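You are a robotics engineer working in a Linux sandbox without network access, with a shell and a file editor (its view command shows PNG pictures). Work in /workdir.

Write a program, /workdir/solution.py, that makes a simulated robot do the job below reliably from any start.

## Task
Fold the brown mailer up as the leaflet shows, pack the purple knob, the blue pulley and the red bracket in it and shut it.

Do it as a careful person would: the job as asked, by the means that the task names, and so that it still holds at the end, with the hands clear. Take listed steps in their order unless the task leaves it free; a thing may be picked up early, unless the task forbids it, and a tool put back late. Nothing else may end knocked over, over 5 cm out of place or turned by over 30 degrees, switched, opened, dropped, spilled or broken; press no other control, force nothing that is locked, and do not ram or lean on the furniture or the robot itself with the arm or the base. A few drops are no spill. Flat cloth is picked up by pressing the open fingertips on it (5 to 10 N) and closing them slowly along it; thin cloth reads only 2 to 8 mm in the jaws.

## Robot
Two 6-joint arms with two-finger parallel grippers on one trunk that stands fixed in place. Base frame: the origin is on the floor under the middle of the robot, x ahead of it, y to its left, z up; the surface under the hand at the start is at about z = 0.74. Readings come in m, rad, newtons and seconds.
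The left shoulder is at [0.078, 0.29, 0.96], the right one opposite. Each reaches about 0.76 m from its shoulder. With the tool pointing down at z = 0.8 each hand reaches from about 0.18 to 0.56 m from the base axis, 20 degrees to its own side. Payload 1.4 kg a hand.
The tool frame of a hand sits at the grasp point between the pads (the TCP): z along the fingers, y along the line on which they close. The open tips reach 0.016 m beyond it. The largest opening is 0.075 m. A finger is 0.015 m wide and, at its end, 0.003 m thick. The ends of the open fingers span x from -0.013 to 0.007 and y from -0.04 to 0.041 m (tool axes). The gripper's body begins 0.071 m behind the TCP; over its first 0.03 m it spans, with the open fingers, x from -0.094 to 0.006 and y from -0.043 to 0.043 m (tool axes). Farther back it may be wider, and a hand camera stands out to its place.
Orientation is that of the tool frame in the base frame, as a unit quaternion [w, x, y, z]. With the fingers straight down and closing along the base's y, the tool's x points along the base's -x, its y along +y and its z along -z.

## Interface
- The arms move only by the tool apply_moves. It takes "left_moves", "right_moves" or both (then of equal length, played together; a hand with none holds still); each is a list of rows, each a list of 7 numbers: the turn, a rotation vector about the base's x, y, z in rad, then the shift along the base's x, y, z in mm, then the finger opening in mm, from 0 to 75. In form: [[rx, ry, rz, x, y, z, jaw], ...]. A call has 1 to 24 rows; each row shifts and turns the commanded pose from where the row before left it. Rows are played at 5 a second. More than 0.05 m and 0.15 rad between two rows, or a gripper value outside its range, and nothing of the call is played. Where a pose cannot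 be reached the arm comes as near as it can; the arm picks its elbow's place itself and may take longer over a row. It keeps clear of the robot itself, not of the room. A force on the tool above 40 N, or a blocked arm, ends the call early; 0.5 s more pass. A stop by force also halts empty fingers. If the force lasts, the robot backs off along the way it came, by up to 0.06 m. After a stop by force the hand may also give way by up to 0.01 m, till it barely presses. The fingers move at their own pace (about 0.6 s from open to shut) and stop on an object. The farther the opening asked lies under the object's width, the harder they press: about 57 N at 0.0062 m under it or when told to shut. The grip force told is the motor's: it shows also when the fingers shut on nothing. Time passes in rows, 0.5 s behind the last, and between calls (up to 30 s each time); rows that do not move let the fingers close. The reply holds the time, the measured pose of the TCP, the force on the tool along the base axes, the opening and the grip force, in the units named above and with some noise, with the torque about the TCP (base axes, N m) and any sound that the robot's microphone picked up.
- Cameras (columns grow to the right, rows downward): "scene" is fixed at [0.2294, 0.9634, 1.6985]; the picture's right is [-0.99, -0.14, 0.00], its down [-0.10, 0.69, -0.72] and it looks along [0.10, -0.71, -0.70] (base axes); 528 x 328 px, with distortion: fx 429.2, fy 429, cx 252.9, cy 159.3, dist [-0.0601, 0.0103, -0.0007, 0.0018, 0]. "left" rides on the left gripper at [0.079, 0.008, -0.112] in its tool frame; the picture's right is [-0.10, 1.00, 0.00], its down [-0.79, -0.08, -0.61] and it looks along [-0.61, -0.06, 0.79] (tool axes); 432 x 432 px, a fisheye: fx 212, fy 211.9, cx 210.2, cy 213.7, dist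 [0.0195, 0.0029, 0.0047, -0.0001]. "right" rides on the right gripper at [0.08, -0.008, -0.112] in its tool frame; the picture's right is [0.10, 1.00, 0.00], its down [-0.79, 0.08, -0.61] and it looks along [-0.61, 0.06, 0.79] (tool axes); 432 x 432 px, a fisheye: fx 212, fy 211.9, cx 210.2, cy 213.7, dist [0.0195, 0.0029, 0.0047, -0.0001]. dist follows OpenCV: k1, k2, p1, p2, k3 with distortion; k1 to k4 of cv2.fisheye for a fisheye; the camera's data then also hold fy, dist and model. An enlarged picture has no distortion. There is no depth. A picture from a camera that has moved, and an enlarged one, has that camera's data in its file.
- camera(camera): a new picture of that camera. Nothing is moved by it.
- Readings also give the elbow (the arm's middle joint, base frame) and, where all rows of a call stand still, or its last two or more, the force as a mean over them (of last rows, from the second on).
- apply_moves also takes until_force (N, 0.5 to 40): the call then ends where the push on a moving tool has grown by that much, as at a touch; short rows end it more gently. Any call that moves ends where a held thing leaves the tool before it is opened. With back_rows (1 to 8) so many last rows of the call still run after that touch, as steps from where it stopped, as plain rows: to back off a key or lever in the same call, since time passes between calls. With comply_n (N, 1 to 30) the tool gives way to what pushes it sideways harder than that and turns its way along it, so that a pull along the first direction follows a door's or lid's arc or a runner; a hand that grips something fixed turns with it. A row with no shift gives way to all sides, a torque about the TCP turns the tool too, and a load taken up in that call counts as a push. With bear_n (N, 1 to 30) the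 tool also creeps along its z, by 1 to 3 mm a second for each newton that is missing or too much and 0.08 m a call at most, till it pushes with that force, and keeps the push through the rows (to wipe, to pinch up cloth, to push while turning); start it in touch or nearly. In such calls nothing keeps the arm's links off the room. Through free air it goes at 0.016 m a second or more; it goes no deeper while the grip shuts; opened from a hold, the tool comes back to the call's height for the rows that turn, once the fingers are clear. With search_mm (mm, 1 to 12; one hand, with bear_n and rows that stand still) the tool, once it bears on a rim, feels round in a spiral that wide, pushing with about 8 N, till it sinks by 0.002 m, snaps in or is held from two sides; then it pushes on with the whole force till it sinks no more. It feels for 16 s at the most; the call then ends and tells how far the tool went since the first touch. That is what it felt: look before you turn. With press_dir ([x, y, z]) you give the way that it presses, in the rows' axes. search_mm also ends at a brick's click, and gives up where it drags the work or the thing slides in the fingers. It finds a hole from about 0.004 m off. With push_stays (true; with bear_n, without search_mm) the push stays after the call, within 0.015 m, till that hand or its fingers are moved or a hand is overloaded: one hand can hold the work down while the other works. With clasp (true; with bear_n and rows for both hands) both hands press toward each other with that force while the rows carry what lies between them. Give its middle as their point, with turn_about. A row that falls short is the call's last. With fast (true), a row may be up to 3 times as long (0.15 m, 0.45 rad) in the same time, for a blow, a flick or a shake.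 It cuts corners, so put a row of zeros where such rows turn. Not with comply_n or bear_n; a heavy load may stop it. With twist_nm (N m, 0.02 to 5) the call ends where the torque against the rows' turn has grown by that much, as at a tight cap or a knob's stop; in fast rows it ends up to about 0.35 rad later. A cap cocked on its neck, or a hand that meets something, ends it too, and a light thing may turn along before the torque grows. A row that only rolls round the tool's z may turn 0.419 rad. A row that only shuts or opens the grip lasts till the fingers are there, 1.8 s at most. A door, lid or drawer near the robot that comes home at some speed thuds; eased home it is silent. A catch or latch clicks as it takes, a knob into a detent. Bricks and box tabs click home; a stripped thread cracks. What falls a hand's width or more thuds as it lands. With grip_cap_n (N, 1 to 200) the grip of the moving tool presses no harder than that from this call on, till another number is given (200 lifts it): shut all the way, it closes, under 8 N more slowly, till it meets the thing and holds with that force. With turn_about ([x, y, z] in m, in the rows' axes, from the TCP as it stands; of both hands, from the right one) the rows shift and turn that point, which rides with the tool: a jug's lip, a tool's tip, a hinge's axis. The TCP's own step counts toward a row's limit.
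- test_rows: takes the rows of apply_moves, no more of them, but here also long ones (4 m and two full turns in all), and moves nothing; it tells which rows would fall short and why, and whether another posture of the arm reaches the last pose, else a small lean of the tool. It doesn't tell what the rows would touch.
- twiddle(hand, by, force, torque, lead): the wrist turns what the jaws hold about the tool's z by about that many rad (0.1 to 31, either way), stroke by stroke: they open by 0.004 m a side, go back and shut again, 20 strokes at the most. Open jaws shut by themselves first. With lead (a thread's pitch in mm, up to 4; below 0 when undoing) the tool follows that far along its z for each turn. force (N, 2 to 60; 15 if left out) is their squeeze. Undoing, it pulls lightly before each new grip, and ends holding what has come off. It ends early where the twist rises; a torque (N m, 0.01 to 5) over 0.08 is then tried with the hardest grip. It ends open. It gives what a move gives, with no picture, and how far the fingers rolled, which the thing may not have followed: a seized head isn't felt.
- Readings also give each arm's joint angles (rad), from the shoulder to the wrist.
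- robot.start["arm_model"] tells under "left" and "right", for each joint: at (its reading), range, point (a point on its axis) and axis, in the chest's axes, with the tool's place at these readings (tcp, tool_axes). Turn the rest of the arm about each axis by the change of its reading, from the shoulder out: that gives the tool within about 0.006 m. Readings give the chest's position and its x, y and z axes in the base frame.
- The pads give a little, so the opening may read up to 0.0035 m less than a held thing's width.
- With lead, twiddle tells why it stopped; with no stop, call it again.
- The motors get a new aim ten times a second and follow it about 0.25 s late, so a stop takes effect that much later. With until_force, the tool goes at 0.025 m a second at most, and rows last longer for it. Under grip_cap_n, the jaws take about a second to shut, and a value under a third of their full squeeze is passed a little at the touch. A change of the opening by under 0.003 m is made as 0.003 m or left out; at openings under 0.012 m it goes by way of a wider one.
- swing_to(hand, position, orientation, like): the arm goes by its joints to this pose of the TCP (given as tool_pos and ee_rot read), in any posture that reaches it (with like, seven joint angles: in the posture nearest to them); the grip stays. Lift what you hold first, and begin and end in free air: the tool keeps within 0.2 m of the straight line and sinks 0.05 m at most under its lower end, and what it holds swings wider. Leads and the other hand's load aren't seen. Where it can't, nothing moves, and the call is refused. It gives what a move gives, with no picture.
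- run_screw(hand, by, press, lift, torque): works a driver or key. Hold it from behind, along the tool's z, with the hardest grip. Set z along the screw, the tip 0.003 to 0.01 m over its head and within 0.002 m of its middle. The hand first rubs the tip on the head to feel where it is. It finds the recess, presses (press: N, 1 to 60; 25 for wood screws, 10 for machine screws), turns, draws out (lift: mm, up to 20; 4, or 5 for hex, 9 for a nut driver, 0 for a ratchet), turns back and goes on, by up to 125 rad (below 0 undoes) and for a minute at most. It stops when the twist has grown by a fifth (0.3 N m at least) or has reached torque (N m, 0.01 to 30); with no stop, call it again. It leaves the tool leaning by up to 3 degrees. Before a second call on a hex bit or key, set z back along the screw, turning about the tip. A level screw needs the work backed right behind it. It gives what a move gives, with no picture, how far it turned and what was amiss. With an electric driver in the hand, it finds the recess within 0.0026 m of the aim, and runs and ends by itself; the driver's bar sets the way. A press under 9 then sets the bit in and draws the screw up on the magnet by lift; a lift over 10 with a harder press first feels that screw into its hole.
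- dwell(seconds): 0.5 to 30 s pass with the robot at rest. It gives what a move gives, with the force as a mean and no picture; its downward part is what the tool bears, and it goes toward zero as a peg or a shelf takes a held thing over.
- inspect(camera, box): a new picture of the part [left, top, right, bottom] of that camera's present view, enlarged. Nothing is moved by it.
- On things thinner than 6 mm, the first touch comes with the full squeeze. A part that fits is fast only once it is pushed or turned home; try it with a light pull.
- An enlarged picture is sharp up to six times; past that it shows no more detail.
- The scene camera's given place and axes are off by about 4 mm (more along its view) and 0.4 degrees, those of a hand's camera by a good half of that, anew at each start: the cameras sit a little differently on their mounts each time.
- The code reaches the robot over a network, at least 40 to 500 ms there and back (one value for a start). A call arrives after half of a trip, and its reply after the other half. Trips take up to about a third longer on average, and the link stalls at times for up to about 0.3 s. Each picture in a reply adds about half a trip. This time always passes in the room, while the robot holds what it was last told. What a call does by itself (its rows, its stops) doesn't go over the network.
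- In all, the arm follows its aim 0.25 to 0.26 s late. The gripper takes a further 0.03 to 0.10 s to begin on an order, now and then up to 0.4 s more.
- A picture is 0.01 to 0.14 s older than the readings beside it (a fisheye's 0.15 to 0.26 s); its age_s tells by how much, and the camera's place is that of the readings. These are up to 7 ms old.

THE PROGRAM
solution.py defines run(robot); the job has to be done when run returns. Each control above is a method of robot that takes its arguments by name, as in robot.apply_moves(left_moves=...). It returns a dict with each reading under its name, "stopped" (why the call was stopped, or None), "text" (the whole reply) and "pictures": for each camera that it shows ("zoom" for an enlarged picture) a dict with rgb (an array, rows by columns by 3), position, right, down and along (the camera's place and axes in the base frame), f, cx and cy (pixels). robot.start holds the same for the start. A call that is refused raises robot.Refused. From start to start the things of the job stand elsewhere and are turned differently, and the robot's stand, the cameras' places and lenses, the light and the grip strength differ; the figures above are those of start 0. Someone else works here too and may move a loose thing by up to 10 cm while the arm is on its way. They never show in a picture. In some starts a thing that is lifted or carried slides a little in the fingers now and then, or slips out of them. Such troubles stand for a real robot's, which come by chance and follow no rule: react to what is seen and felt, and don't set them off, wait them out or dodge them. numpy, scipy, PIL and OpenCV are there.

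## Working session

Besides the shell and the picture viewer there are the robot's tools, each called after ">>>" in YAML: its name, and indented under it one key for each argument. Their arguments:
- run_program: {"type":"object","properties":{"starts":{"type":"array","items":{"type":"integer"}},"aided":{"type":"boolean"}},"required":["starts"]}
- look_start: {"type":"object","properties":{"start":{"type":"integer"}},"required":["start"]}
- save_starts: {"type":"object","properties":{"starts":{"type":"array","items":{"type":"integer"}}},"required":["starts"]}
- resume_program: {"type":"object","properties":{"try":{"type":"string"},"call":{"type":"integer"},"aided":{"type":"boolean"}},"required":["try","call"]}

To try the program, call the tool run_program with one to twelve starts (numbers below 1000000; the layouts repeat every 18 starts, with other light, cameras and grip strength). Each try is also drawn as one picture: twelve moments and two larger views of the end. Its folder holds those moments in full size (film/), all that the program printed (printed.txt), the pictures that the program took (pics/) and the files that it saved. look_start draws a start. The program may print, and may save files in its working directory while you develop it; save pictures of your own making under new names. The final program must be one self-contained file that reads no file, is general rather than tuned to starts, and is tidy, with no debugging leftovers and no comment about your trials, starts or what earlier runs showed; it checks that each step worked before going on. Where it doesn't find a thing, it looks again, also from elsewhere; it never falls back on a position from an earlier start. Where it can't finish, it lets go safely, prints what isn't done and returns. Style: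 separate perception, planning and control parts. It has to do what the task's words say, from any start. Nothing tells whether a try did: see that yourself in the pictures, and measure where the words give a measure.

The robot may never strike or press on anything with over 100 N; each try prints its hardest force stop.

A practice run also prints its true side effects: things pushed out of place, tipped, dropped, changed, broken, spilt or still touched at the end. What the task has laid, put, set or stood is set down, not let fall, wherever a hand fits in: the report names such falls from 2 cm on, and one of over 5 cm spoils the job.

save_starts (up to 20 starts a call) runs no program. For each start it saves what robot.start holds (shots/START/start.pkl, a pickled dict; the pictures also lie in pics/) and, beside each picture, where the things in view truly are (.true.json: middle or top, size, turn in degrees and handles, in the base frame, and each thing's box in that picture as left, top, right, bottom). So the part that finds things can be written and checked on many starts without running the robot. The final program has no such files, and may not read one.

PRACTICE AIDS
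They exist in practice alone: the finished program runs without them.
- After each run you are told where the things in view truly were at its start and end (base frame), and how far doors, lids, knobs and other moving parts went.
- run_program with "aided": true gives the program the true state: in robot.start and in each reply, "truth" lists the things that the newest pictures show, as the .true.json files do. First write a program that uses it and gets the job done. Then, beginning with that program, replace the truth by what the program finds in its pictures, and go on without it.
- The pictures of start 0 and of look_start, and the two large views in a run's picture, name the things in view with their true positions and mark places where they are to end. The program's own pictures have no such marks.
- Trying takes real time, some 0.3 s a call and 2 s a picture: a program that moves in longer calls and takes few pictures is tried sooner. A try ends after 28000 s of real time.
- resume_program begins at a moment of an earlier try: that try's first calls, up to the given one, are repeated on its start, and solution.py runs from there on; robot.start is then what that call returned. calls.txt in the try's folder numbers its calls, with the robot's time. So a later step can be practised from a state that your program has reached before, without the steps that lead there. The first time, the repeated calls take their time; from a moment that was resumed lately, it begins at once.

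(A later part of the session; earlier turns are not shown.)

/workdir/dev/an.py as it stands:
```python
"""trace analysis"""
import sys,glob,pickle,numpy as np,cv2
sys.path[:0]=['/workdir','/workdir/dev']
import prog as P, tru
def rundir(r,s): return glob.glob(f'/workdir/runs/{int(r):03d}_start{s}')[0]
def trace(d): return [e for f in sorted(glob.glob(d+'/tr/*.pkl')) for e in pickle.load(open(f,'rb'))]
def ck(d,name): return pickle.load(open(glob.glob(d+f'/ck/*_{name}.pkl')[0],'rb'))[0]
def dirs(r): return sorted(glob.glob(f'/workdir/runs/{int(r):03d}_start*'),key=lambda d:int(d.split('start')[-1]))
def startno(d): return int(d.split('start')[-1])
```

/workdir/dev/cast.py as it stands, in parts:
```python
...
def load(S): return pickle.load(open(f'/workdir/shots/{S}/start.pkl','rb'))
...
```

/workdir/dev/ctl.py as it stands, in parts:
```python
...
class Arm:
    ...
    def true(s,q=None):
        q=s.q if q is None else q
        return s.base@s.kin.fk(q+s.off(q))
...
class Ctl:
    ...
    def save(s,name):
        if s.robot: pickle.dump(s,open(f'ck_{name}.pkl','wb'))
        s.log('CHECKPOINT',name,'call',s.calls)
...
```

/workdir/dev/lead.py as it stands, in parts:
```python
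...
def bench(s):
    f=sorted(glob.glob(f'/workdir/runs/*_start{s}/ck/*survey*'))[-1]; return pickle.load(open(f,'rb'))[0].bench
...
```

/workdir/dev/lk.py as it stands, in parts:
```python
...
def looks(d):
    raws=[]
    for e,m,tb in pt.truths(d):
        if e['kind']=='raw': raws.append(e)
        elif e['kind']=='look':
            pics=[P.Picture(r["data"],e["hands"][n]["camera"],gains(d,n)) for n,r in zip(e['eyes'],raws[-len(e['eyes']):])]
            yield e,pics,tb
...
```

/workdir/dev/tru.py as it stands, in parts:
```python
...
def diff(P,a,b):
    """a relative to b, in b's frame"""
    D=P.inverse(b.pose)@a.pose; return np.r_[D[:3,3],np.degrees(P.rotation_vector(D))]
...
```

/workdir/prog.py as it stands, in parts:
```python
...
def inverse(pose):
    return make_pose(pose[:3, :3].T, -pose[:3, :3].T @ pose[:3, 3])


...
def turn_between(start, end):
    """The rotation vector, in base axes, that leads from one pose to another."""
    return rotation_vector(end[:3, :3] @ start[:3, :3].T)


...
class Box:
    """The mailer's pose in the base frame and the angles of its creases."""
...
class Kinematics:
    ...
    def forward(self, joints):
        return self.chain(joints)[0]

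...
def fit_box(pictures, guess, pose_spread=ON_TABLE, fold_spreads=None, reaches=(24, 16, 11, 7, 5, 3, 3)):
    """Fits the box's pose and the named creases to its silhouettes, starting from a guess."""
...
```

```bash
cd /workdir && cat dev/l15.py | head -50; cat dev/lk.py | head -40; cat dev/sab.py; cat solution.py; python3 dev/pt.py 83 536523 455 530 L,T,w,wR | cut -c1-200
```

```text
"""clearance to the kit of layout 15, by folding place"""
import sys,itertools; sys.path.insert(0,'/workdir/dev')
from dry2 import *
from multiprocessing import Pool
def kit(p):
    loc=app(inv(P.on_table(575,-20,-45)),p); cr=app(inv(P.on_table(506,-3,135)),p)
    return dict(holder=fast.sd_box(loc,(-96,96),(-52,52),(0,8)).min(),crank=fast.sd_box(cr,(-30,30),(-10,10),(0,49)).min(),pin=fast.sd_cyl(p,(546,57,740),(546,57,805),14).min(),
        gear=fast.sd_cyl(p,(595,7,740),(595,7,823),26).min(),tube=fast.sd_cyl(p,(570,-66,740),(570,-66,783),8).min(),plate=fast.sd_box(app(inv(P.on_table(523,-141,-45)),p),(-94,94),(-22,22),(0,9)).min())
def one(pl):
    j=dryjob(15,stride=None); b=j.bench; j.make_room(); j.layout.first=j.long_walls.place=P.on_table(*pl)
    b.low=[]; b.worst={}; b.stride=3 if os.environ.get('ALL') else None
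    try:
        j.back_wall() if os.environ.get('ALL') else b.expect(j.layout.first,back=84,front=90,back_ear_r=-28)
        if os.environ.get('ALL'): j.front_wall()
        else:
            h=j.layout.follower; h.hold=P.Hold('front wall',0,None); b.move({h:[P.FrontGrip(h).aim(b.box.pose,90,step=40)]})
        b.stride=3; j.first_side()
    except P.Setback as e: return f'{pl} {e}'
    w={}
    for tag,who,pose,pts in b.low:
        if len(pts):
            for k,v in kit(pts).items(): k=k+'@'+tag.split(':')[0]+who[0]; w[k]=min(w.get(k,(99,'')),(v,''))
    for (tag,g),(v,k) in b.worst.items():
        if any(x in k for x in('plat','lean')) and 'pry' not in tag: k+='@'+tag; w[k]=min(w.get(k,(99,'')),(v,''))
    return f'{pl} '+' '.join(f'{k}={v:.0f}' for k,(v,t) in w.items() if v<12)
if __name__=='__main__':
    for o in Pool(2).map(one,eval(sys.argv[1])): print(o)
"""overlay of looks: lk.py RUN:START:CALL ... (yellow = belief, magenta = truth put in the belief's frame)"""
import sys; sys.path.insert(0,'/workdir/dev')
import an,tru,pt,numpy as np; P=an.P
import glob,pickle,functools
@functools.lru_cache(None)
def gains(d,n):
    job=pickle.load(open(sorted(glob.glob(d+"/ck/*.pkl"))[0],"rb"))[0]; return getattr(job.bench.hands[n=="right"],"gains",1.0)
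def looks(d):
    raws=[]
    for e,m,tb in pt.truths(d):
        if e['kind']=='raw': raws.append(e)
        elif e['kind']=='look':
            pics=[P.Picture(r["data"],e["hands"][n]["camera"],gains(d,n)) for n,r in zip(e['eyes'],raws[-len(e['eyes']):])]
            yield e,pics,tb
if __name__=='__main__':
    ims=[]
    for a in sys.argv[1:]:
        r,s,c=map(int,a.split(':'))
        for e,pics,tb in looks(an.rundir(r,s)):
            if e['call']==c:
                bel=P.Box(*e['box'])
                for p in pics: ims.append(tru.overlay(P,p,[bel],2,a)[400:864,150:750])
    tru.sheet(ims,min(len(ims),3))
"""one-off faults for trying the recovery paths"""
import os,sys,numpy as np
import prog as P
def miss_tuck():
    lower0=P.Lid.lower; C=P.Lid.CLOSING
    def lower(self):
        P.Lid.CLOSING=C if self.closings else tuple((a,min(t,92),l) for a,t,l in C)
        lower0(self)
    P.Lid.lower=lower
def weak_wing(which):
    in0=P.Lid.bend_in; bend0=P.Lid.bend; n=[0]
    def bend_in(self,hand,flap,bend,view,enough):
        weak=flap.startswith('wing') and hand is getattr(self,which) and not n[0]
        if weak:
            n[0]=1; dwell=self.bench.driver.dwell; self.bench.driver.dwell=lambda s:None
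            P.Lid.bend=lambda s,h,aims,**o:bend0(s,h,aims[:-2] if len(aims)>10 else aims,**o)
            try: in0(self,hand,flap,bend,view,55)
            finally: P.Lid.bend=bend0; del self.bench.driver.dwell
        else: in0(self,hand,flap,bend,view,enough)
    P.Lid.bend_in=bend_in
def fail_roll(cls):
    roll0=P.SideWall.roll; n=[0]
    def roll(self):
        if isinstance(self,cls) and not n[0]:
            n[0]=1; self.hand.is_caught=lambda:True
            try: roll0(self)
            finally: del self.hand.is_caught
        else: roll0(self)
    P.SideWall.roll=roll
def start(): return int(os.getcwd().split('start')[-1])
import sys; sys.path[:0]=['/workdir','/workdir/dev']
def run(robot):
    import har,sab,prog as P
    s=sab.start()
    if s in (200,201,215): sab.miss_tuck()
    if s==203: sab.weak_wing('hand')
    if s==205: sab.weak_wing('helper')
    if s==206: sab.fail_roll(P.FirstSideWall)
    if s==207: sab.fail_roll(P.SecondSideWall)
    har.go(robot)
455 688s bend_wing:2246 T(386,38,6) d[14,-13,0,0,0,0] F90 B91 L3/7 T67 w0 wR1 o90 oR90 t80 tR81 i99 iR98 fe90 feR90 be90 beR90 |L e-4,-2,-4 r0 w58.9 |R e2,-2,-7 r1 w2.2
457 692s bend_wing:2247 T(386,38,5) d[14,-13,1,0,0,0] L3/7 T67 w156/160 wR1 |L e0,2,-1 r1 w18.2 |R e1,-3,-7 r1 w2.2
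460 701s bend_wing:2251 T(386,39,5) d[14,-13,0,0,0,0] L3/7 T67 w92 wR1 |L e-2,-2,-2 r0 w59.8 |R e2,-2,-7 r1 w2.2
464 708s bend_in:2258 T(386,39,5) d[14,-13,0,0,0,0] L3/7 T67 w92 wR1 |L e-3,-2,-2 r1 w59.8 |R e2,-2,-7 r1 w2.2
465 708s LOOK bend_in:2258 T(386,39,5) d[15,-13,0,0,0,1] L3 T67 w92/25 wR1 fit 176 0.91
467 712s bend_in:2261 T(386,39,5) d[15,-13,1,0,0,1] L3 T67 w92/25 wR0 |L e-3,-3,-1 r0 w59.8 |R e2,-2,-7 r1 w2.2
468 712s LOOK bend_in:2261 T(386,39,5) d[12,-12,0,0,0,0] L3/6 T67 w92 wR0 fit 174 0.96
470 716s bend_in:2262 T(386,39,5) d[12,-12,0,0,0,0] L3/6 T67 w92 wR0 |L e-3,-2,-1 r0 w59.8 |R e2,-2,-7 r1 w2.2
472 719s bend_flaps:2282 T(386,39,5) d[12,-12,0,0,0,0] L1/6 T67 w92 wR0 |R e0,-1,-1 r0 w50.2
476 726s bend_flaps:2283 T(386,38,5) d[12,-12,0,0,0,0] L1/6 T67 w92 wR0 |L e-3,-1,-3 r0 w59.8 |R e1,-1,-2 r0 w50.2
478 726s LOOK bend_flaps:2283 T(386,38,5) d[14,-12,0,0,0,0] L1/5 T67 w92 wR0 fit 337 0.82
480 732s take_front_wall:2028 T(386,38,5) d[14,-12,0,0,0,0] L1/5 T67 w92 wR0 |L e-6,2,-4 r1 w40.3
482 734s take_front_wall:2029 T(381,38,6) d[9,-12,0,0,0,1] L1/5 T67 w92 wR0 |L e-5,3,-5 r1 w2.2
486 741s bend_wing:2246 T(381,38,6) d[9,-12,0,0,0,1] L1/5 T67 w92 wR0 |L e-5,3,-5 r1 w2.2 |R e0,-3,-4 r0 w59.2
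488 746s bend_wing:2247 T(377,42,7) d[5,-8,0,0,0,3] L7 T67 w92 wR33/160 |L e-9,5,-5 r3 w2.2 |R e13,-9,0 r3 w17.6
491 755s bend_wing:2251 T(372,35,3) d[-1,-14,0,0,0,-1] L2 T67 w92 wR33/94 |L e-11,4,-5 r2 w2.2 |R e0,-1,-4 r0 w59.5
495 762s bend_in:2258 T(372,35,3) d[-1,-15,0,0,0,-1] L2 T67 w92 wR33/94 |L e-11,4,-5 r2 w2.2 |R e0,-1,-2 r1 w59.5
496 762s LOOK bend_in:2258 T(372,35,3) d[14,-6,0,0,0,0] L2/6 T67 w92 wR33/94 fit 129 0.94
498 766s bend_in:2261 T(372,35,3) d[15,-6,0,0,0,0] L2/6 T67 w92 wR33/94 |L e-11,4,-5 r2 w2.2 |R e0,-2,-2 r0 w59.5
499 766s LOOK bend_in:2261 T(372,35,3) d[12,-13,0,0,0,0] L2/6 T67 w92 wR33/36 fit 62 0.91
501 770s bend_in:2262 T(372,35,3) d[12,-13,0,0,0,0] L2/6 T67 w92 wR33/36 |L e-11,4,-5 r2 w2.2 |R e-1,-3,-3 r1 w59.5
505 778s bend_wing:2246 T(372,35,3) d[12,-14,0,0,0,0] L2/6 T67 w92 wR33/36 |L e-11,4,-5 r2 w2.2 |R e0,-1,-1 r0 w59.5
507 782s bend_wing:2247 T(375,36,5) d[15,-12,0,0,0,1] L4 T67 w92 wR156/160 |L e-10,3,-5 r2 w2.2 |R e5,-7,-2 r1 w16.6
510 791s bend_wing:2251 T(375,36,5) d[15,-12,0,0,0,1] L1/6 T67 w92 wR92 |L e-10,3,-5 r2 w2.2 |R e2,-1,-2 r0 w59.5
514 798s bend_in:2258 T(375,37,5) d[15,-12,0,0,0,1] L2/6 T67 w92 wR92 |L e-10,4,-5 r2 w2.2 |R e1,-2,-2 r0 w59.5
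515 798s LOOK bend_in:2258 T(375,37,5) d[14,-9,0,0,0,0] L2/6 T67/63 w92 wR92 fit 138 0.98
517 802s bend_in:2261 T(375,36,5) d[14,-9,0,0,0,0] L1/6 T66/63 w92 wR92 |L e-10,4,-5 r2 w2.2 |R e1,-1,-2 r1 w59.5
518 802s LOOK bend_in:2261 T(375,36,5) d[12,-14,0,0,0,0] L1/5 T66/63 w92 wR92 fit 86 0.95
520 806s bend_in:2262 T(375,36,5) d[12,-14,0,0,0,0] L2/5 T66/63 w92 wR92 |L e-10,4,-5 r2 w2.2 |R e0,-2,-2 r0 w59.5
522 809s bend_flaps:2282 T(375,36,5) d[12,-14,0,0,0,0] L2/5 T66/63 w92 wR92 |L e-1,-2,0 r0 w50.2
524 811s bend_flaps:2283 T(375,36,5) d[12,-14,0,0,0,0] L2/5 T66/63 w92 wR92 |L e-4,-2,-1 r0 w50.2 |R e2,-1,-3 r0 w59.5
526 811s LOOK bend_flaps:2283 T(375,36,5) d[13,-11,0,0,0,0] L2 T66 w92 wR92 fit 341 0.83
528 818s lower:2310 T(375,37,5) d[13,-11,0,0,0,0] L2 T66 w92 wR92 |L e-3,-3,0 r0 w32.3 |R e-35,-36,-47 r13 w0.0
530 823s lower:2315 T(390,39,5) d[28,-10,0,0,0,0] L83/72 T72/115 w92 wR92 |L e-6,4,-8 r2 w39.7
```

```bash
cd /workdir && sed -n '/^class Arm/,$p' src/2_models.py; sed -n '/^def refit_box/,/^def /p' src/3_perception.py;  sed -n '/^class Survey/,$p' src/6_bench.py
```

```text
class Arm:
    """Maps joint readings to where the tool and its camera truly are.

    The errors are joint offsets, a small motion of the shoulder and one of the camera on its
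    mount; they are fitted to sightings of the camera's true pose. The wrist sags under gravity.
    """

    ERROR_SPREAD = np.array([0.3, 0.3, 0.4, 4, 4, 4, 20, 20, 20, 0.6, 0.6, 1.5, 2, 2, 4, 0.3, 0.3, 0.4])
    SAG_PER_NM = np.radians([0, 0.05, 0.05, 0.6, 1.4, 0])
    LINK_MASSES = np.array([1.4, 1.0, 0.45, 0.4, 0.75])
    LIMIT_MARGIN = np.radians([3, 3, 7, 3, 3, 3])
    OFFSET_DOUBT = np.radians([0, 0, 0, 2, 2, 2])

    def __init__(self, kinematics, given_mount):
        self.kinematics = kinematics
        self.given_mount = given_mount
        self.sightings = []
        self._set_errors(np.zeros(18))

    def _set_errors(self, errors):
        shoulder = shift(*self.kinematics.points[0])
        self.errors = errors
        self.base = shoulder @ small_motion(errors[6:12]) @ inverse(shoulder)
        self.mount = self.given_mount @ small_motion(errors[12:])

    def _sag(self, joints):
        tool, points, axes = self.kinematics.chain(joints)
        centres = np.vstack([(points[1:4] + points[2:5]) / 2, points[4], transform(tool, [-40, 0, -110])])
        levers = centres[None] - points[:, None]
        torques = (levers[..., 0] * axes[:, None, 1] - levers[..., 1] * axes[:, None, 0]) * self.LINK_MASSES * 9.81e-3
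        return self.SAG_PER_NM * np.triu(torques, -1).sum(1)

    def _offsets(self, joints):
        return np.radians(self.errors[:6]) + self._sag(joints)

    def tool(self, joints):
        return self.base @ self.kinematics.forward(joints + self._offsets(joints))

    def camera(self, joints):
        return self.tool(joints) @ self.mount

    def solve(self, goal, joints):
        """The readings at which the tool truly has this pose, and the miss in mm and degrees.

        A joint's range binds its reading and its true angle alike.
        """
        for _ in range(2):
            offsets = self._offsets(joints)
            limits = self.kinematics.limits + np.c_[np.maximum(offsets, self.OFFSET_DOUBT) + self.LIMIT_MARGIN,
                                                    np.minimum(offsets, -self.OFFSET_DOUBT) - self.LIMIT_MARGIN]
            true_joints, miss, lean = self.kinematics.solve(inverse(self.base) @ goal, joints + offsets, limits)
            joints = true_joints - offsets
        return joints, miss, lean

    def learn(self, joints, camera_pose):
        """Adds a sighting and fits the errors anew; returns each sighting's remaining miss in mm."""
        self.sightings.append((joints + self._sag(joints), camera_pose))
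        return self._fit()

    def forget_worst(self):
        del self.sightings[self._fit().argmax()]
        return self._fit()

    def _fit(self):
        def residuals(errors):
            self._set_errors(errors)
            misses = []
            for sagged, seen in self.sightings:
                tool, true = self.base @ self.kinematics.forward(sagged + np.radians(errors[:6])), seen @ inverse(self.mount)
                misses.append(np.r_[true[:3, 3] - tool[:3, 3], np.degrees(turn_between(tool, true)) / 0.2])
            return np.r_[np.ravel(misses), errors / self.ERROR_SPREAD]

        best = least_squares(residuals, self.errors, x_scale=self.ERROR_SPREAD, loss="soft_l1", f_scale=2)
        self._set_errors(best.x)
        return np.linalg.norm(best.fun[:-18].reshape(-1, 6), axis=1)


def refit_box(pictures, guess, pose_spread, creases, unsure):
    """Fits the box round a guess from several starts; on the table, the unsure creases may have any angle."""
    fold_spreads = {crease: 12 if crease in unsure else 5 for crease in creases}
    free = unsure if pose_spread == ON_TABLE else []

    def best(starts):
        return max((fit_box(pictures, start, pose_spread, fold_spreads) for start in starts), key=merit_of)

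    steps = [sign * spread * axis for spread, axis in zip(pose_spread, np.eye(3)) if spread > 5 for sign in (1, -1)]
    starts = [guess] + [guess.placed(shift(*step) @ guess.pose) for step in steps]
    starts += [guess.folded(**{crease: guess[crease] + angle}) for crease in unsure for angle in (12, -12)]
    sighting = best(starts + [scan_folds(pictures, guess, free)])
    for _ in range(2):
        if not convincing(sighting):
            guess = scan_folds(pictures, search_box(pictures, guess, (120, 120, 30), (20, 20, 10)), free)
            sighting = best([sighting.box, guess])
    scanned = scan_folds(pictures, sighting.box, free)
    return sighting if scanned is sighting.box else best([scanned])


def part_support(picture, blobs, part, pose):
class Survey:
    """Finds the flat mailer and the parts, and calibrates both arms on the mailer's outline."""

    # The TCP's place over the mailer and the tool's attitude.
    VIEWS = (((20, 120, 120), (-10, 0, 25)), ((10, 135, 110), (-90, -10, 0)), ((30, 135, 130), (-60, -8, 44)),
             ((20, 110, 130), (-30, 8, 0)), ((50, 130, 135), (0, -25, 6)), ((20, 170, 160), (80, 0, 45)))
    FIRST_REACHES = (28, 24, 20, 16, 11, 7, 5, 3, 3)

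    def __init__(self, bench):
        self.bench = bench
        self.pictures = []

    def calibrate(self):
        bench, driver = self.bench, self.bench.driver
        self.find_blank()
        x, y = bench.box.pose[:2, 3]
        centre = on_table(np.clip(x + 30, 330, 405), np.clip(y, -60, 100))
        for hand in bench.hands:
            hand.arm.sightings.clear()
        self.pictures, misses = [], {}
        bench.move({hand: [Reach(hand, centre).pose(make_pose(TOOL_DOWN, (0, 170, 210)), 75, step=40)] for hand in bench.hands})
        for place, angles in self.VIEWS:
            view = make_pose(attitude(*angles), place)
            bench.move({hand: [Reach(hand, centre).pose(view, 75, step=40)] for hand in bench.hands}, wait=2)
            for hand in bench.hands:
                picture = driver.picture(hand)
                seen = self.sight_blank(picture, (60, 60, 16))
                if seen:
                    picture.pose = bench.box.pose @ inverse(seen.pose) @ picture.pose
                    misses[hand] = hand.learn(picture.pose)
                    self.pictures.append(picture)
        for hand in bench.hands:
            if len(misses.get(hand, [])) > 4 and misses[hand].max() > 6:
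                misses[hand] = hand.arm.forget_worst()
            if len(misses.get(hand, [])) < 4 or misses[hand].max() > 6:
                raise Setback("the pictures of the flat mailer disagree")
        for picture in self.pictures:
            bench.mat.mark_bare_mat(picture)
        for polygon in OUTLINE.polygons(bench.box):
            bench.mat.mark_hull(polygon, grow=1)

    def sight_blank(self, picture, spans):
        """The flat mailer where a hand's picture shows it, or None."""
        for searched in (False, True):
            guess = search_box([picture], self.bench.box, spans, (30, 30, 16)) if searched else self.bench.box
            sighting = fit_box([picture], guess, UNCALIBRATED, reaches=self.FIRST_REACHES)
            if sighting.hits >= 75 and sighting.agreement >= 0.72:
                return sighting.box
        return None

    def find_blank(self):
        """The scene camera places the mailer best, where a hand's camera bears it out."""
        bench, spans = self.bench, (150, 300, 48)
        bench.box = Box(on_table(325, 50))
        scene = bench.driver.scene_picture()
        from_scene = fit_box([scene], search_box([scene], bench.box, spans, (30, 30, 16)), reaches=(12, 8, 5, 3, 3))
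        from_hand = next(filter(None, (self.sight_blank(bench.driver.picture(hand), spans) for hand in bench.hands)), None)
        if convincing(from_scene) and (not from_hand or np.linalg.norm((from_hand.pose - from_scene.box.pose)[:3, 3]) < 70):
            bench.box = Box(laid_flat(from_scene.box.pose))
        elif from_hand:
            bench.box = Box(laid_flat(from_hand.pose))
        else:
            raise Setback("the flat mailer is not in sight")

    def find_parts(self):
        for part in PARTS:
            pose = find_part(self.pictures, part, SEVERAL_SIGHTINGS)
            self.bench.parts[part.name] = self.search_part(part) if pose is None else pose
            self.bench.mat.mark_hull(transform(self.bench.parts[part.name], part.hull), grow=2)

    def search_part(self, part):
        """Looks over the table from one place after another."""
        bench, pictures = self.bench, []
        for hand in bench.hands:
            bench.come_forward(hand)
        for x, y, yaw in ((330, 230, 0), (330, 330, 40), (300, 200, -50), (260, 330, 70)):
            bench.move({hand: [Reach(hand, on_table(0, 0)).pose(make_pose(attitude(yaw), (x, y, 250)), 75, step=40)]
                        for hand in bench.hands})
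            pictures += [bench.driver.picture(hand) for hand in bench.hands]
            pose = find_part(pictures, part, SEVERAL_SIGHTINGS)
            if pose is not None:
                return pose
        raise Setback(f"the {part.name} is not in sight")
```

```bash
cd /workdir && cat > dev/hands.py <<'EOF'
"""per-hand fit of late looks against truth: hands.py RUN [START...]"""
import sys; sys.path.insert(0,'/workdir/dev')
import an,tru,pt,lk,glob,numpy as np; P=an.P
from multiprocessing import Pool
def one(d):
    rows={'left':[],'right':[]}
    for e,pics,tb in lk.looks(d):
        if tb is None or len(pics)<2 or tb['outer']<80 or tb['outer_r']<80 or tb['lid']>20: continue
        bel=P.Box(*e['box'])
        for n,p in zip(e['eyes'],pics):
            s=P.fit_box([p],bel,P.ON_TABLE,{k:5 for k in('lid','tuck','wing','wing_r')})
            rows[n].append(tru.diff(P,tb,s.box))
    L,R=np.array(rows['left']),np.array(rows['right'])
    if not len(L): return d
    st=int(d.split('start')[-1])
    return f"{st:7d} L{st%18:<2d} n{len(L)} left {np.round(L.mean(0)[[0,1,5]],1)} right {np.round(R.mean(0)[[0,1,5]],1)} L-R {np.round((L-R).mean(0)[[0,1,5]],1)} sd {np.round((L-R).std(0)[[0,1]],1)}"
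if __name__=='__main__':
    ds=[d for r in sys.argv[1].split(',') for d in sorted(glob.glob(f'/workdir/runs/{int(r):03d}_*'))]
    for o in Pool(2).map(one,ds): print(o)
EOF
time OMP_NUM_THREADS=1 python3 dev/hands.py 76,83; sed -n '/^def diff/,/^def /p' dev/tru.py; grep -n "LOOKOUT =\|PAST_WING =\|^ON_TABLE\|^UNCAL\|^IN_" src/*.py
```

```text
 237782 L2  n4 left [ 17.6 -24.6  -2.2] right [ 17.  -22.1  -2.9] L-R [ 0.6 -2.4  0.6] sd [0.4 1. ]
 281749 L13 n4 left [-2.4  1.   0. ] right [-0.6  4.6 -0.3] L-R [-1.7 -3.6  0.3] sd [0.6 1. ]
 334011 L3  n4 left [  2.9 -13.6   0.2] right [  3.1 -10.5  -0.1] L-R [-0.2 -3.1  0.3] sd [0.8 1.2]
 352130 L14 n4 left [-4.5  5.2  0.4] right [-3.3  8.4  0.1] L-R [-1.3 -3.2  0.3] sd [0.7 1.1]
 357327 L9  n4 left [0.3 2.2 0. ] right [ 2.8  5.6 -0.5] L-R [-2.5 -3.4  0.5] sd [1.1 0.2]
 438927 L15 n4 left [ 10.  -10.4   0.2] right [ 9.2 -2.3  0.7] L-R [ 0.9 -8.1 -0.4] sd [1.3 1.6]
 461440 L10 n4 left [-6.2  6.8  0.4] right [-4.   8.8  0. ] L-R [-2.2 -2.   0.4] sd [0.8 1.2]
 495030 L12 n4 left [-2.9 11.9  0.6] right [-2.1 15.4  0.2] L-R [-0.8 -3.5  0.4] sd [0.8 1. ]
 518722 L16 n4 left [-4.   6.4  0.2] right [-2.3  9.7 -0.5] L-R [-1.6 -3.2  0.6] sd [1.1 1.2]
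 548295 L15 n4 left [13.3 -9.6  0.8] right [11.5 -3.2  1. ] L-R [ 1.8 -6.4 -0.2] sd [0.2 1.5]
  64049 L5  n4 left [-0.1 -3.4  0.1] right [ 1.  -0.6 -0.3] L-R [-1.1 -2.8  0.4] sd [0.7 1. ]
 889613 L17 n4 left [-0.4  8.9  0.6] right [-1.  13.1  0.4] L-R [ 0.6 -4.2  0.2] sd [0.6 1.5]
    200 L2  n4 left [-4.9 -5.7  0.6] right [-6.2 -1.4  0. ] L-R [ 1.3 -4.3  0.6] sd [0.8 1.3]
    201 L3  n4 left [ 10.  -13.7   0. ] right [  9.  -10.8  -0.2] L-R [ 0.9 -3.   0.2] sd [0.8 1.4]
    203 L5  n8 left [ 4.3 -3.4 -0.2] right [6.7 0.9 0.2] L-R [-2.5 -4.3 -0.4] sd [1.5 1.4]
    205 L7  n8 left [3.2 9.2 0.9] right [ 2.8 10.9  0.4] L-R [ 0.4 -1.7  0.5] sd [0.7 1. ]
/workdir/runs/083_start206
/workdir/runs/083_start207
    210 L12 n4 left [  4.3 -13.5   0.3] right [ 5.5 -9.5  0.2] L-R [-1.2 -4.   0. ] sd [0.8 1.2]
    213 L15 n4 left [ 6.6 -7.3  0.2] right [5.9 5.  0.4] L-R [  0.7 -12.4  -0.2] sd [1.5 0.4]
    215 L17 n4 left [-16.5   8.4   0.6] right [-16.4  11.4  -0.1] L-R [-0.1 -3.   0.6] sd [1.  0.8]
 400620 L12 n4 left [ -1.4 -10.3   0.3] right [ 0.  -5.   0.1] L-R [-1.5 -5.3  0.3] sd [0.7 0.8]
 536523 L15 n4 left [ 15.2 -13.2   0.3] right [13.9 -4.4  0.5] L-R [ 1.4 -8.8 -0.2] sd [0.9 1.2]
 986244 L6  n4 left [-3.2 -6.1  0.2] right [-2.4 -2.  -0. ] L-R [-0.8 -4.1  0.2] sd [1.1 0.4]
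def diff(P,a,b):
    """a relative to b, in b's frame"""
    D=P.inverse(b.pose)@a.pose; return np.r_[D[:3,3],np.degrees(P.rotation_vector(D))]
def fmt(v): return ','.join(f'{x:.0f}' for x in v).replace('-0','0')
src/3_perception.py:145:ON_TABLE = (12, 12, 1, 0.6, 0.6, 5)
src/3_perception.py:147:IN_THE_AIR = (20, 20, 15, 8, 8, 8)
src/3_perception.py:148:UNCALIBRATED = (80, 80, 60, 10, 10, 15)
src/6_bench.py:5:LOOKOUT = viewing((-110, 260, 260), (20, 0, 80))
src/6_bench.py:6:PAST_WING = viewing((-120, 50, 300), (30, 75, 90))
real	1m8.840s
user	1m57.620s
sys	0m1.322s
```

```bash
cd /workdir && sed -n '1,172p' src/7_steps.py; sed -n '/^class Layout/,$p' src/5_planning.py
```

```text
# ======================================================================================
# The steps of the job
# ======================================================================================


class LongWalls:
    """One hand steers the lid by a wing; the other holds the floor, creases the back wall and takes the front wall."""

    LIFT = 120

    def __init__(self, bench, hand, place):
        self.bench, self.hand, self.helper, self.place = bench, hand, bench.other(hand), place
        self.grip = WingGrip(hand)

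    def steer(self, back, wing=0, lid=0, twist=30, frame=None, **options):
        return self.grip.aim(self.bench.box.pose if frame is None else frame, back, wing, twist, lid, **options)

    def take_wing(self):
        self.grip = WingGrip(self.hand)
        if self.bench.box["back"] < 25:
            self.pry_wing()
        else:
            self.pinch_raised_wing()
        self.bench.confirm_hold(self.hand, "wing", ONE_CARD)

    def pry_wing(self):
        """Pries the flat wing up by its edge, slips a finger under it and pinches it."""
        bench, hand, helper, grip = self.bench, self.hand, self.helper, self.grip
        before = bench.box.pose
        bench.move({hand: [bench.reach(hand).beside(grip.pry(before, 150, 100), (-45, 0, 0), 40)],
                    helper: [bench.reach(helper).beside(pressing_lid(helper, before)[0], (-15, 50, 80), 40)]}, wait=1)
        bench.look(bench.hands)
        frame = bench.box.pose
        if not near(frame, before, 25, 10):
            raise Setback("the mailer has been moved")

        def edge(*spot, **options):
            return grip.pry(frame, *spot, **options)

        holding = pressing_lid(helper, frame)
        bench.move({hand: [edge(145, 15), edge(145, 0, step=8), edge(145, 0, down(5))], helper: holding}, back=0)
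        if bench.box[hand.own("wing")] < 9:
            seat = [edge(138, 0, (0, -3, -5)), edge(135, 0, (0, -6, -5)), edge(135, 0, (0, -9, -4)), edge(135, 0, (0, -9.5, -3))]
            arc = [edge(WING_V - 1 + 49 * cosd(angle), 49 * sind(angle), (0, -9.5, 0), 4) for angle in (4, 10, 20, 31, 42)]
            aims = seat + arc + [edge(128, 33), edge(146, 30)]
            bench.move({hand: aims, helper: [holding[-1].but(push=holding[-1].push - 0.4 * aim.push * (1, 1, 0)) for aim in aims]},
                       **hand.own_folds(wing=17))
        pinch = grip.pinch(frame)
        bench.move({hand: [edge(148, 25), grip.fork(frame, 152, 25, step=30), grip.fork(frame, 144, 2), grip.fork(frame, 143, 2, down(2)),
                           grip.fork(frame, 130, 2, (0, -3, -1), 5), grip.fork(frame, 119, 7, (0, -2, 0), 5),
                           pinch.but(jaw=8, step=5), pinch]}, wait=3, **hand.own_folds(wing=35))

    def pinch_raised_wing(self):
        bench, hand, box = self.bench, self.hand, self.bench.box
        astride = self.grip.raising(Room(bench.mat), [box.pose], box["back"], box[hand.own("wing")], box["lid"])[0].but(jaw=44)
        off = astride.backed_off(55)
        bench.move({hand: [bench.reach(hand).beside(off, (-30, 20, 50)), off, astride, astride.but(jaw=10), astride.but(jaw=0)]}, wait=3)

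    def bring_to_place(self):
        """Raises the lid clear of what stands behind it and slides the mailer to where both hands reach it well."""
        bench, hand, helper, room = self.bench, self.hand, self.helper, Room(self.bench.mat)
        self.take_wing()
        start, on_floor = bench.box.pose, pressing_floor(helper, bench.box.pose)
        bench.move({helper: [helper.aim.eased(), bench.reach(helper).beside(helper.aim, (0, 0, 25))] + on_floor})
        top = highest_back(helper, start)
        rising = [self.grip.raising(room, [start], back)[0] for back in np.linspace(20, top, 6)
                  if back > min(bench.box["back"], top - 1)]
        carrying, wing = self.grip.raising(room, [blend(start, self.place, share) for share in (0, 0.5, 1)], 55, 20)
        bench.move({hand: rising}, back=top - 6, lid=6, **hand.own_folds(wing=10))
        bench.driver.dwell(8)
        bench.move({hand: [self.grip.raising(room, [start], (top + 55) / 2)[0], carrying]},
                   wait=2, back=50, lid=5, **hand.own_folds(wing=wing))
        bench.move({helper: [on_floor[1], bench.reach(helper).beside(on_floor[1], (10, 50, 110))]})
        for _ in range(3):
            grip = inverse(bench.box.pose) @ hand.aim.pose
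            way = [shift(z=3) @ blend(bench.box.pose, self.place, share) for share in (0.1, 0.5, 0.9)] + [self.place]
            bench.move({hand: [Aim(pose @ grip, step=12) for pose in way],
                        helper: [Reach(helper, self.place).pose(LOOKOUT, step=40)]}, wait=2, pose=self.place)
            bench.look([helper], SLIGHTLY_RAISED)
            bench.expect(laid_flat(bench.box.pose))
            if near(bench.box.pose, self.place, 15, 5):
                self.grip.refit(bench.box.pose, 55, wing)
                return
        raise Setback("the mailer does not follow the hand")

    def crease_back(self):
        """Card springs back by almost half, so the wall is folded right over and pressed."""
        bench, hand, helper = self.bench, self.hand, self.helper
        reach = bench.reach(helper)
        turn = attitude(-30, -22, 25)
        on_floor = pressing(helper, bench.box.pose, -30, 0, turn, 17)
        bench.move({helper: [reach.tip((-50, 40, 100), turn)] + on_floor})
        bench.move({hand: [self.steer(75, 12, twist=25), self.steer(94, 4, push=down(3))]}, back=94, **hand.own_folds(wing=4))
        bench.move({hand: [self.steer(96, 4, push=down(6))],
                    helper: [on_floor[1], reach.tip((-42, 0, 22), turn), reach.tip((-70, 40, 60), turn),
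                             reach.tip((-100, 190, 120), attitude(-40, -15, 30))]})
        turn = attitude(-55, 0, 22)
        bench.move({hand: [self.steer(back, 0, lid, push=down(6)) for back, lid in ((110, -2), (124, -4), (138, -6))],
                    helper: [reach.tip((-40, 240, 120), turn), reach.tip((45, 220, 90), turn)]},
                   back=133, **hand.own_folds(wing=0))

        def on_wall(back, force, gap=0):
            spot = transform(panel_pose("back", {"back": back}), [BACK_U + 49, 30, -gap]) + [4 * sind(back), 0, 0]
            return reach.tip(spot, turn, push=force * np.array([-sind(back + 6), 0, cosd(back + 6)]), step=30 if gap else 8)

        bench.move({helper: [reach.tip((42, 130, 70), turn), on_wall(135, 0, 16), on_wall(136, 3)]})
        for back, force in ((141, 7), (145, 11), (149, 15), (153, 19)):
            bench.move({helper: [on_wall(back, force)], hand: [self.steer(back, -2, -6, push=(0.35 * force, 0, -4))]},
                       wait=6, back=back - 6)
        # Meanwhile the wing is bent back: if it stayed bent from the prying, it would catch the side flap.
        bench.move({hand: [self.steer(153, -22, -6).but(push=hand.aim.push)]})
        bench.driver.dwell(8)
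        bench.move({hand: [self.steer(142, 0, -6, push=down(5))],
                    helper: [on_wall(146, 0), on_wall(140, 0, 25), reach.tip((36, 130, 70), turn), reach.tip((30, 230, 100), turn)]},
                   back=136, lid=-3, back_ear=-24, back_ear_r=-24)
        bench.move({hand: [self.steer(125, 0, -4, push=down(4)), self.steer(105, 0, -3, push=down(2)), self.steer(90, 2, -1)],
                    helper: [reach.tip((-60, 250, 160), turn)]}, back=90)
        bench.look_out([helper])
        self.grip.refit(bench.box.pose, 90, 2)

    def fold_front(self):
        """The flat front wall can only be taken in the air; both hands fold it up as they set the mailer down."""
        bench, hand, helper = self.bench, self.hand, self.helper
        if not hand.hold:
            self.take_wing()
        start = bench.box.pose
        air = shift(-10, 15 * hand.side, self.LIFT) @ self.place @ make_pose(rot_z(18 * hand.side))
        bench.move({hand: [self.steer(78, 5, frame=shift(z=20) @ start), self.steer(69, 7, frame=shift(z=50) @ start),
                           self.steer(60, 8, frame=air, step=20)],
                    helper: [Reach(helper, air).pose(viewing((-170, 270, 150), (0, 0, 40)), 46, step=40)]},
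                   wait=2, pose=shift(z=-12) @ air @ tilt(10), back=70)
        bench.look([helper], IN_THE_AIR)
        level = self.fork_front()
        grip = FrontGrip(helper)
        offset, steering, folding = inverse(air) @ level, [], []
        for share in np.r_[np.linspace(0, 1, 15)[1:-2], np.linspace(0.89, 1, 5)]:
            frame = blend(air, shift(z=self.LIFT) @ self.place, ramp(share, 0.3, 0.9))
            frame = shift(z=-self.LIFT * ramp(share, 0.3, 1)) @ frame
            steering.append(self.steer(60 + 24 * share, 8 - 5 * share, frame=frame, step=40))
            frame = frame @ blend(offset, np.eye(4), min(1, 1.5 * share)) @ tilt(26 * (1 - share))
            folding.append(grip.aim(frame, np.interp(share, [0, 0.3, 0.8], [14, 50, 90]), step=40))
        bench.move({hand: steering, helper: folding}, pose=self.place, back=84, front=90)
        # In lightly shut jaws the card can turn, so that the floor comes to lie flat.
        bench.move({hand: [self.steer(84, -10, push=down(3))], helper: [folding[-1].but(push=down(7))]},
                   wait=8, grip=8, **hand.own_folds(wing=0))
        bench.release(hand)

    def fork_front(self):
        """Takes the front wall between the open jaws; returns the mailer's frame without its tilt."""
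        bench, helper = self.bench, self.helper
        turn = square_attitude(-90, -50, 22)

        def frames():
            level = bench.box.pose @ tilt(-np.degrees(np.arcsin(-bench.box.pose[2, 0])))
            return level, transform(inverse(level) @ bench.box.panel("front"), [-120, FrontGrip.SPOT * helper.side, CARD / 2])

        def fork(ahead, up, step=30):
            level, edge = frames()
            tip = [edge[0] + ahead, FrontGrip.SPOT, edge[2] + up]
            return Reach(helper, level).pose(make_pose(turn, tip - turn @ PAD_MIDDLE), 46, step=step)

        bench.move({helper: [fork(-45, 60), fork(-25, 25)]})
        bench.look([helper], IN_THE_AIR)
        level, seated = frames()[0], fork(28, 0, 10)
        pinch = FrontGrip(helper).aim(level @ tilt(26), 14)
        bench.move({helper: [fork(-16, 2), seated]})
        bench.move({helper: [seated.towards(pinch, 0.7).but(jaw=40), pinch.but(jaw=12), pinch]},
                   wait=3, pose=level @ tilt(26), back=84, front=14)
        bench.confirm_hold(helper, "front wall", ONE_CARD)
        return level


class Layout:
    """Which hand leads, where the mailer lies for each side and for packing, and where the parts can wait."""

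    FOLDING_X, PACKING_X = 395, 372
    FLAPS = prism([(u, side * v) for u, v in ((-120, 152), (-58, 222), (58, 222), (120, 152)) for side in (1, -1)], 0, 0)
    HAND_ROOM = prism(itertools.product((-130, 120), (0, 275)), 0, 0)

    def __init__(self, hands, mat, start):
        self.hands, self.mat, self.start, self.blank = hands, mat, start, TableMap()
        for polygon in OUTLINE.polygons(Box(start)):
            self.blank.mark_hull(polygon)
        self.leader, self.follower = max(itertools.permutations(hands), key=lambda pair: self.lead_margin(*pair, start))
        self.first, self.second = (self.folding_place(hand) for hand in (self.leader, self.follower))
        self.packing = on_table(self.PACKING_X, np.clip((self.first + self.second)[1, 3] / 2, -50, 50))
        self.busy = TableMap()
        for before, after in ((start, self.first), (self.first, self.second), (self.second, self.packing)):
            for share in np.linspace(0.1, 1, 10):
                self.busy.mark_hull(transform(blend(before, after, share), self.FLAPS))
        for hand, place in ((self.leader, self.first), (self.follower, self.second)):
            self.busy.mark_hull(transform(Reach(hand, place).frame, self.HAND_ROOM))
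        points = np.vstack([transform(aim.pose, hand_points(aim.jaw)) for aim in self.wing_aims(self.leader, start)])
        self.busy.mark_hull(points[points[:, 2] < TABLE + PART_HEIGHT + 10])

    @staticmethod
    def wing_aims(hand, start):
        grip = WingGrip(hand)
        return [grip.pry(start, 146, 0), grip.fork(start, 150, 30), grip.fork(start, 143, 2), grip.pinch(start),
                grip.aim(start, 75, 18, 20)]

    def lead_margin(self, hand, helper, start):
        room = Room(self.mat)
        return min(room.margin(hand, self.wing_aims(hand, start)),
                   room.margin(helper, pressing_lid(helper, start)[:1] + pressing_floor(helper, start)[:2]) + 10)

    def folding_place(self, hand):
        """Near the robot's middle, with bare mat under the flaps and nothing under the hand that folds a flap and its ears."""
        def zone(us, vs):
            return np.array([(u, hand.side * v, 0) for u in range(*us, 15) for v in range(*vs, 10)])

        free = self.mat.with_near_side()
        zones = ((self.mat, zone((-90, 91), (-240, 231)), 1), (free, zone((-90, 91), (240, 351)), 1),
                 (free, zone((105, 136), (-90, 251)), 2), (free, zone((150, 196), (130, 251)), 0.5))

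        def cost(place):
            taken = sum(weight * np.sum(area.depth(transform(place, points)) < 5) for area, points, weight in zones) / 900
            x, y = place[:2, 3]
            awkward = [(self.FOLDING_X - x) / 220, y / 1500, max(0, -hand.side * y - 90) / 350, heading(place) / 150]
            return taken + np.sum(np.square(awkward))

        return min((on_table(self.FOLDING_X - nearer, y, hand.side * yaw)
                    for nearer in (0, 15) for y in range(-180, 181, 5) for yaw in (0, 5)), key=cost)

    def hand_for(self, pose):
        return self.hands[int(pose[1, 3] < self.packing[1, 3])]

    def in_the_way(self, part, pose):
        later = Room(self.mat, box=self.packing)
        return (self.busy.depth(pose[:3, 3]) > -PART_RADIUS
                or later.best_grasp(self.hand_for(pose), pose[:3, 3], grips_of(part, pose))[1] < 0)

    def waiting_place(self, grasp, origin, others):
        """A free place near by, out of the way, where the part can be taken again; and how to set it down there."""
        hand, spots = grasp.hand, TableMap.CELLS[::2, ::2].reshape(-1, 2)
        reach = np.linalg.norm(spots - hand.kinematics.points[0, :2], axis=1)
        spots = spots[(reach < 590) & (spots[:, 0] > 210) & (hand.side * (spots[:, 1] - self.packing[1, 3]) > 170)]
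        free = np.min([self.mat.depth(spots), -self.busy.depth(spots), -self.blank.depth(spots)]
                      + [np.linalg.norm(spots - other[:2, 3], axis=1) - 45 for other in others], 0) - PART_RADIUS
        merits = np.minimum(free, 15) - np.linalg.norm(spots - origin[:2], axis=1) / 40
        later, options = Room(self.mat, others, self.packing), []
        for index in np.argsort(-merits)[:40]:
            setting, margin = later.best_grasp(hand, spots[index], [(yaw, grasp.ahead) for yaw in ANY_YAW], (grasp.lean,))
            options.append((min(margin, free[index]), spots[index], setting))
            if options[-1][0] > 10:
                break
        return max(options, key=lambda option: option[0])[1:]
```

```bash
cd /workdir && cat > dev/cal3.py <<'EOF'
"""calibration sightings against late looks: cal3.py RUN START"""
import sys; sys.path.insert(0,'/workdir/dev')
import an,tru,pt,lk,glob,pickle,numpy as np; P=an.P
np.set_printoptions(linewidth=200,suppress=True,precision=1)
d=an.rundir(int(sys.argv[1]),int(sys.argv[2]))
job=pickle.load(open(sorted(glob.glob(d+'/ck/*.pkl'))[0],'rb'))[0]
for h in job.bench.hands:
    print(h.name,'errors',h.arm.errors)
    for sag,seen in h.arm.sightings:
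        tool=h.arm.base@h.kinematics.forward(sag+np.radians(h.arm.errors[:6])); true=seen@P.inverse(h.arm.mount)
        print('  ',true[:3,3]-tool[:3,3],np.round(np.degrees(P.turn_between(tool,true)),2).tolist())
raws=[e for e in an.trace(d) if e['kind']=='raw'][:15]
ims=[]
for r in raws[-12:]:
    if r['camera']=='right': ims.append(np.asarray(r['data']['rgb']))
from PIL import Image
Image.fromarray(np.vstack([np.hstack(ims[:3]),np.hstack(ims[3:6])]).astype(np.uint8)).save('view/a.png')
print([r['camera'] for r in raws])
EOF
python3 dev/cal3.py 83 213 && python3 dev/cal3.py 83 986244 | head -16 && python3 dev/cal3.py 83 213 >/dev/null
```

```text
left errors [-0.  -0.2  0.1  1.1 -0.9  1.5  2.6  4.5 -2.2 -0.1 -0.6  0.2  0.4 -1.3 -0.6 -0.2 -0.  -0.1]
   [-0.6  0.2  0.4] [0.01, -0.09, -0.03]
   [-0.1 -0.4 -0.3] [0.16, 0.24, 0.38]
   [ 0.3 -1.1 -0. ] [0.08, -0.16, -0.09]
   [0.4 1.  0.1] [-0.28, -0.18, 0.18]
   [-1.1  0.4  0. ] [0.0, -0.04, -0.11]
   [ 1.  -0.1 -0.2] [-0.01, 0.18, -0.23]
right errors [-0.  -0.   0.2  0.4 -1.9  0.8  3.  -1.7 -6.7  0.1 -1.1 -0.   1.1 -1.   0.8 -0.1 -0.  -0.1]
   [-1.5 -0.4  1.4] [-0.01, -0.12, 0.03]
   [-0.2 -0.2  0.8] [-0.12, 0.04, 0.15]
   [ 0.8 -0.7  0.2] [0.14, 0.16, -0.09]
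   [ 1.   1.3 -2.7] [-0.16, -0.57, -0.14]
   [-0.3  0.1 -0.5] [0.14, 0.14, 0.04]
['scene', 'left', 'left', 'right', 'left', 'right', 'left', 'right', 'left', 'right', 'left', 'right', 'left', 'right', 'left']
left errors [ 0.  -0.1  0.3 -1.8  0.2 -0.1  0.5  6.2 -2.7 -0.2 -1.  -0.1  0.6 -1.7 -2.4 -0.1  0.  -0. ]
   [-0.2 -0.5  0.6] [0.25, 0.14, -0.09]
   [0.  1.1 0.1] [-0.17, 0.2, 0.39]
   [-0.2  0.  -0.3] [-0.23, -0.1, -0.17]
   [1.  0.3 0.3] [0.17, -0.05, 0.19]
   [ 0.3 -0.7 -0.1] [0.07, -0.14, -0.13]
   [-0.9 -0.1 -0.5] [-0.1, -0.11, -0.1]
right errors [-0.  -0.2  0.4  4.  -2.3  2.1 24.5  2.6 -6.8  0.  -0.9 -0.7  0.8 -1.5  0.3 -0.3  0.1  0. ]
   [-0.9  0.6  0.3] [-0.05, -0.14, 0.1]
   [-0.5 -0.9 -0.5] [0.05, 0.13, -0.24]
   [ 0.  -0.3 -0.6] [0.07, -0.05, 0.21]
   [1.3 0.5 1. ] [-0.06, -0.09, -0.06]
   [ 0.9 -0.2  0.1] [-0.01, 0.04, -0.04]
   [-0.6  0.3 -0.3] [-0.02, 0.02, 0.04]
['scene', 'left', 'left', 'right', 'left', 'right', 'left', 'right', 'left', 'right', 'left', 'right', 'left', 'right', 'left']
```

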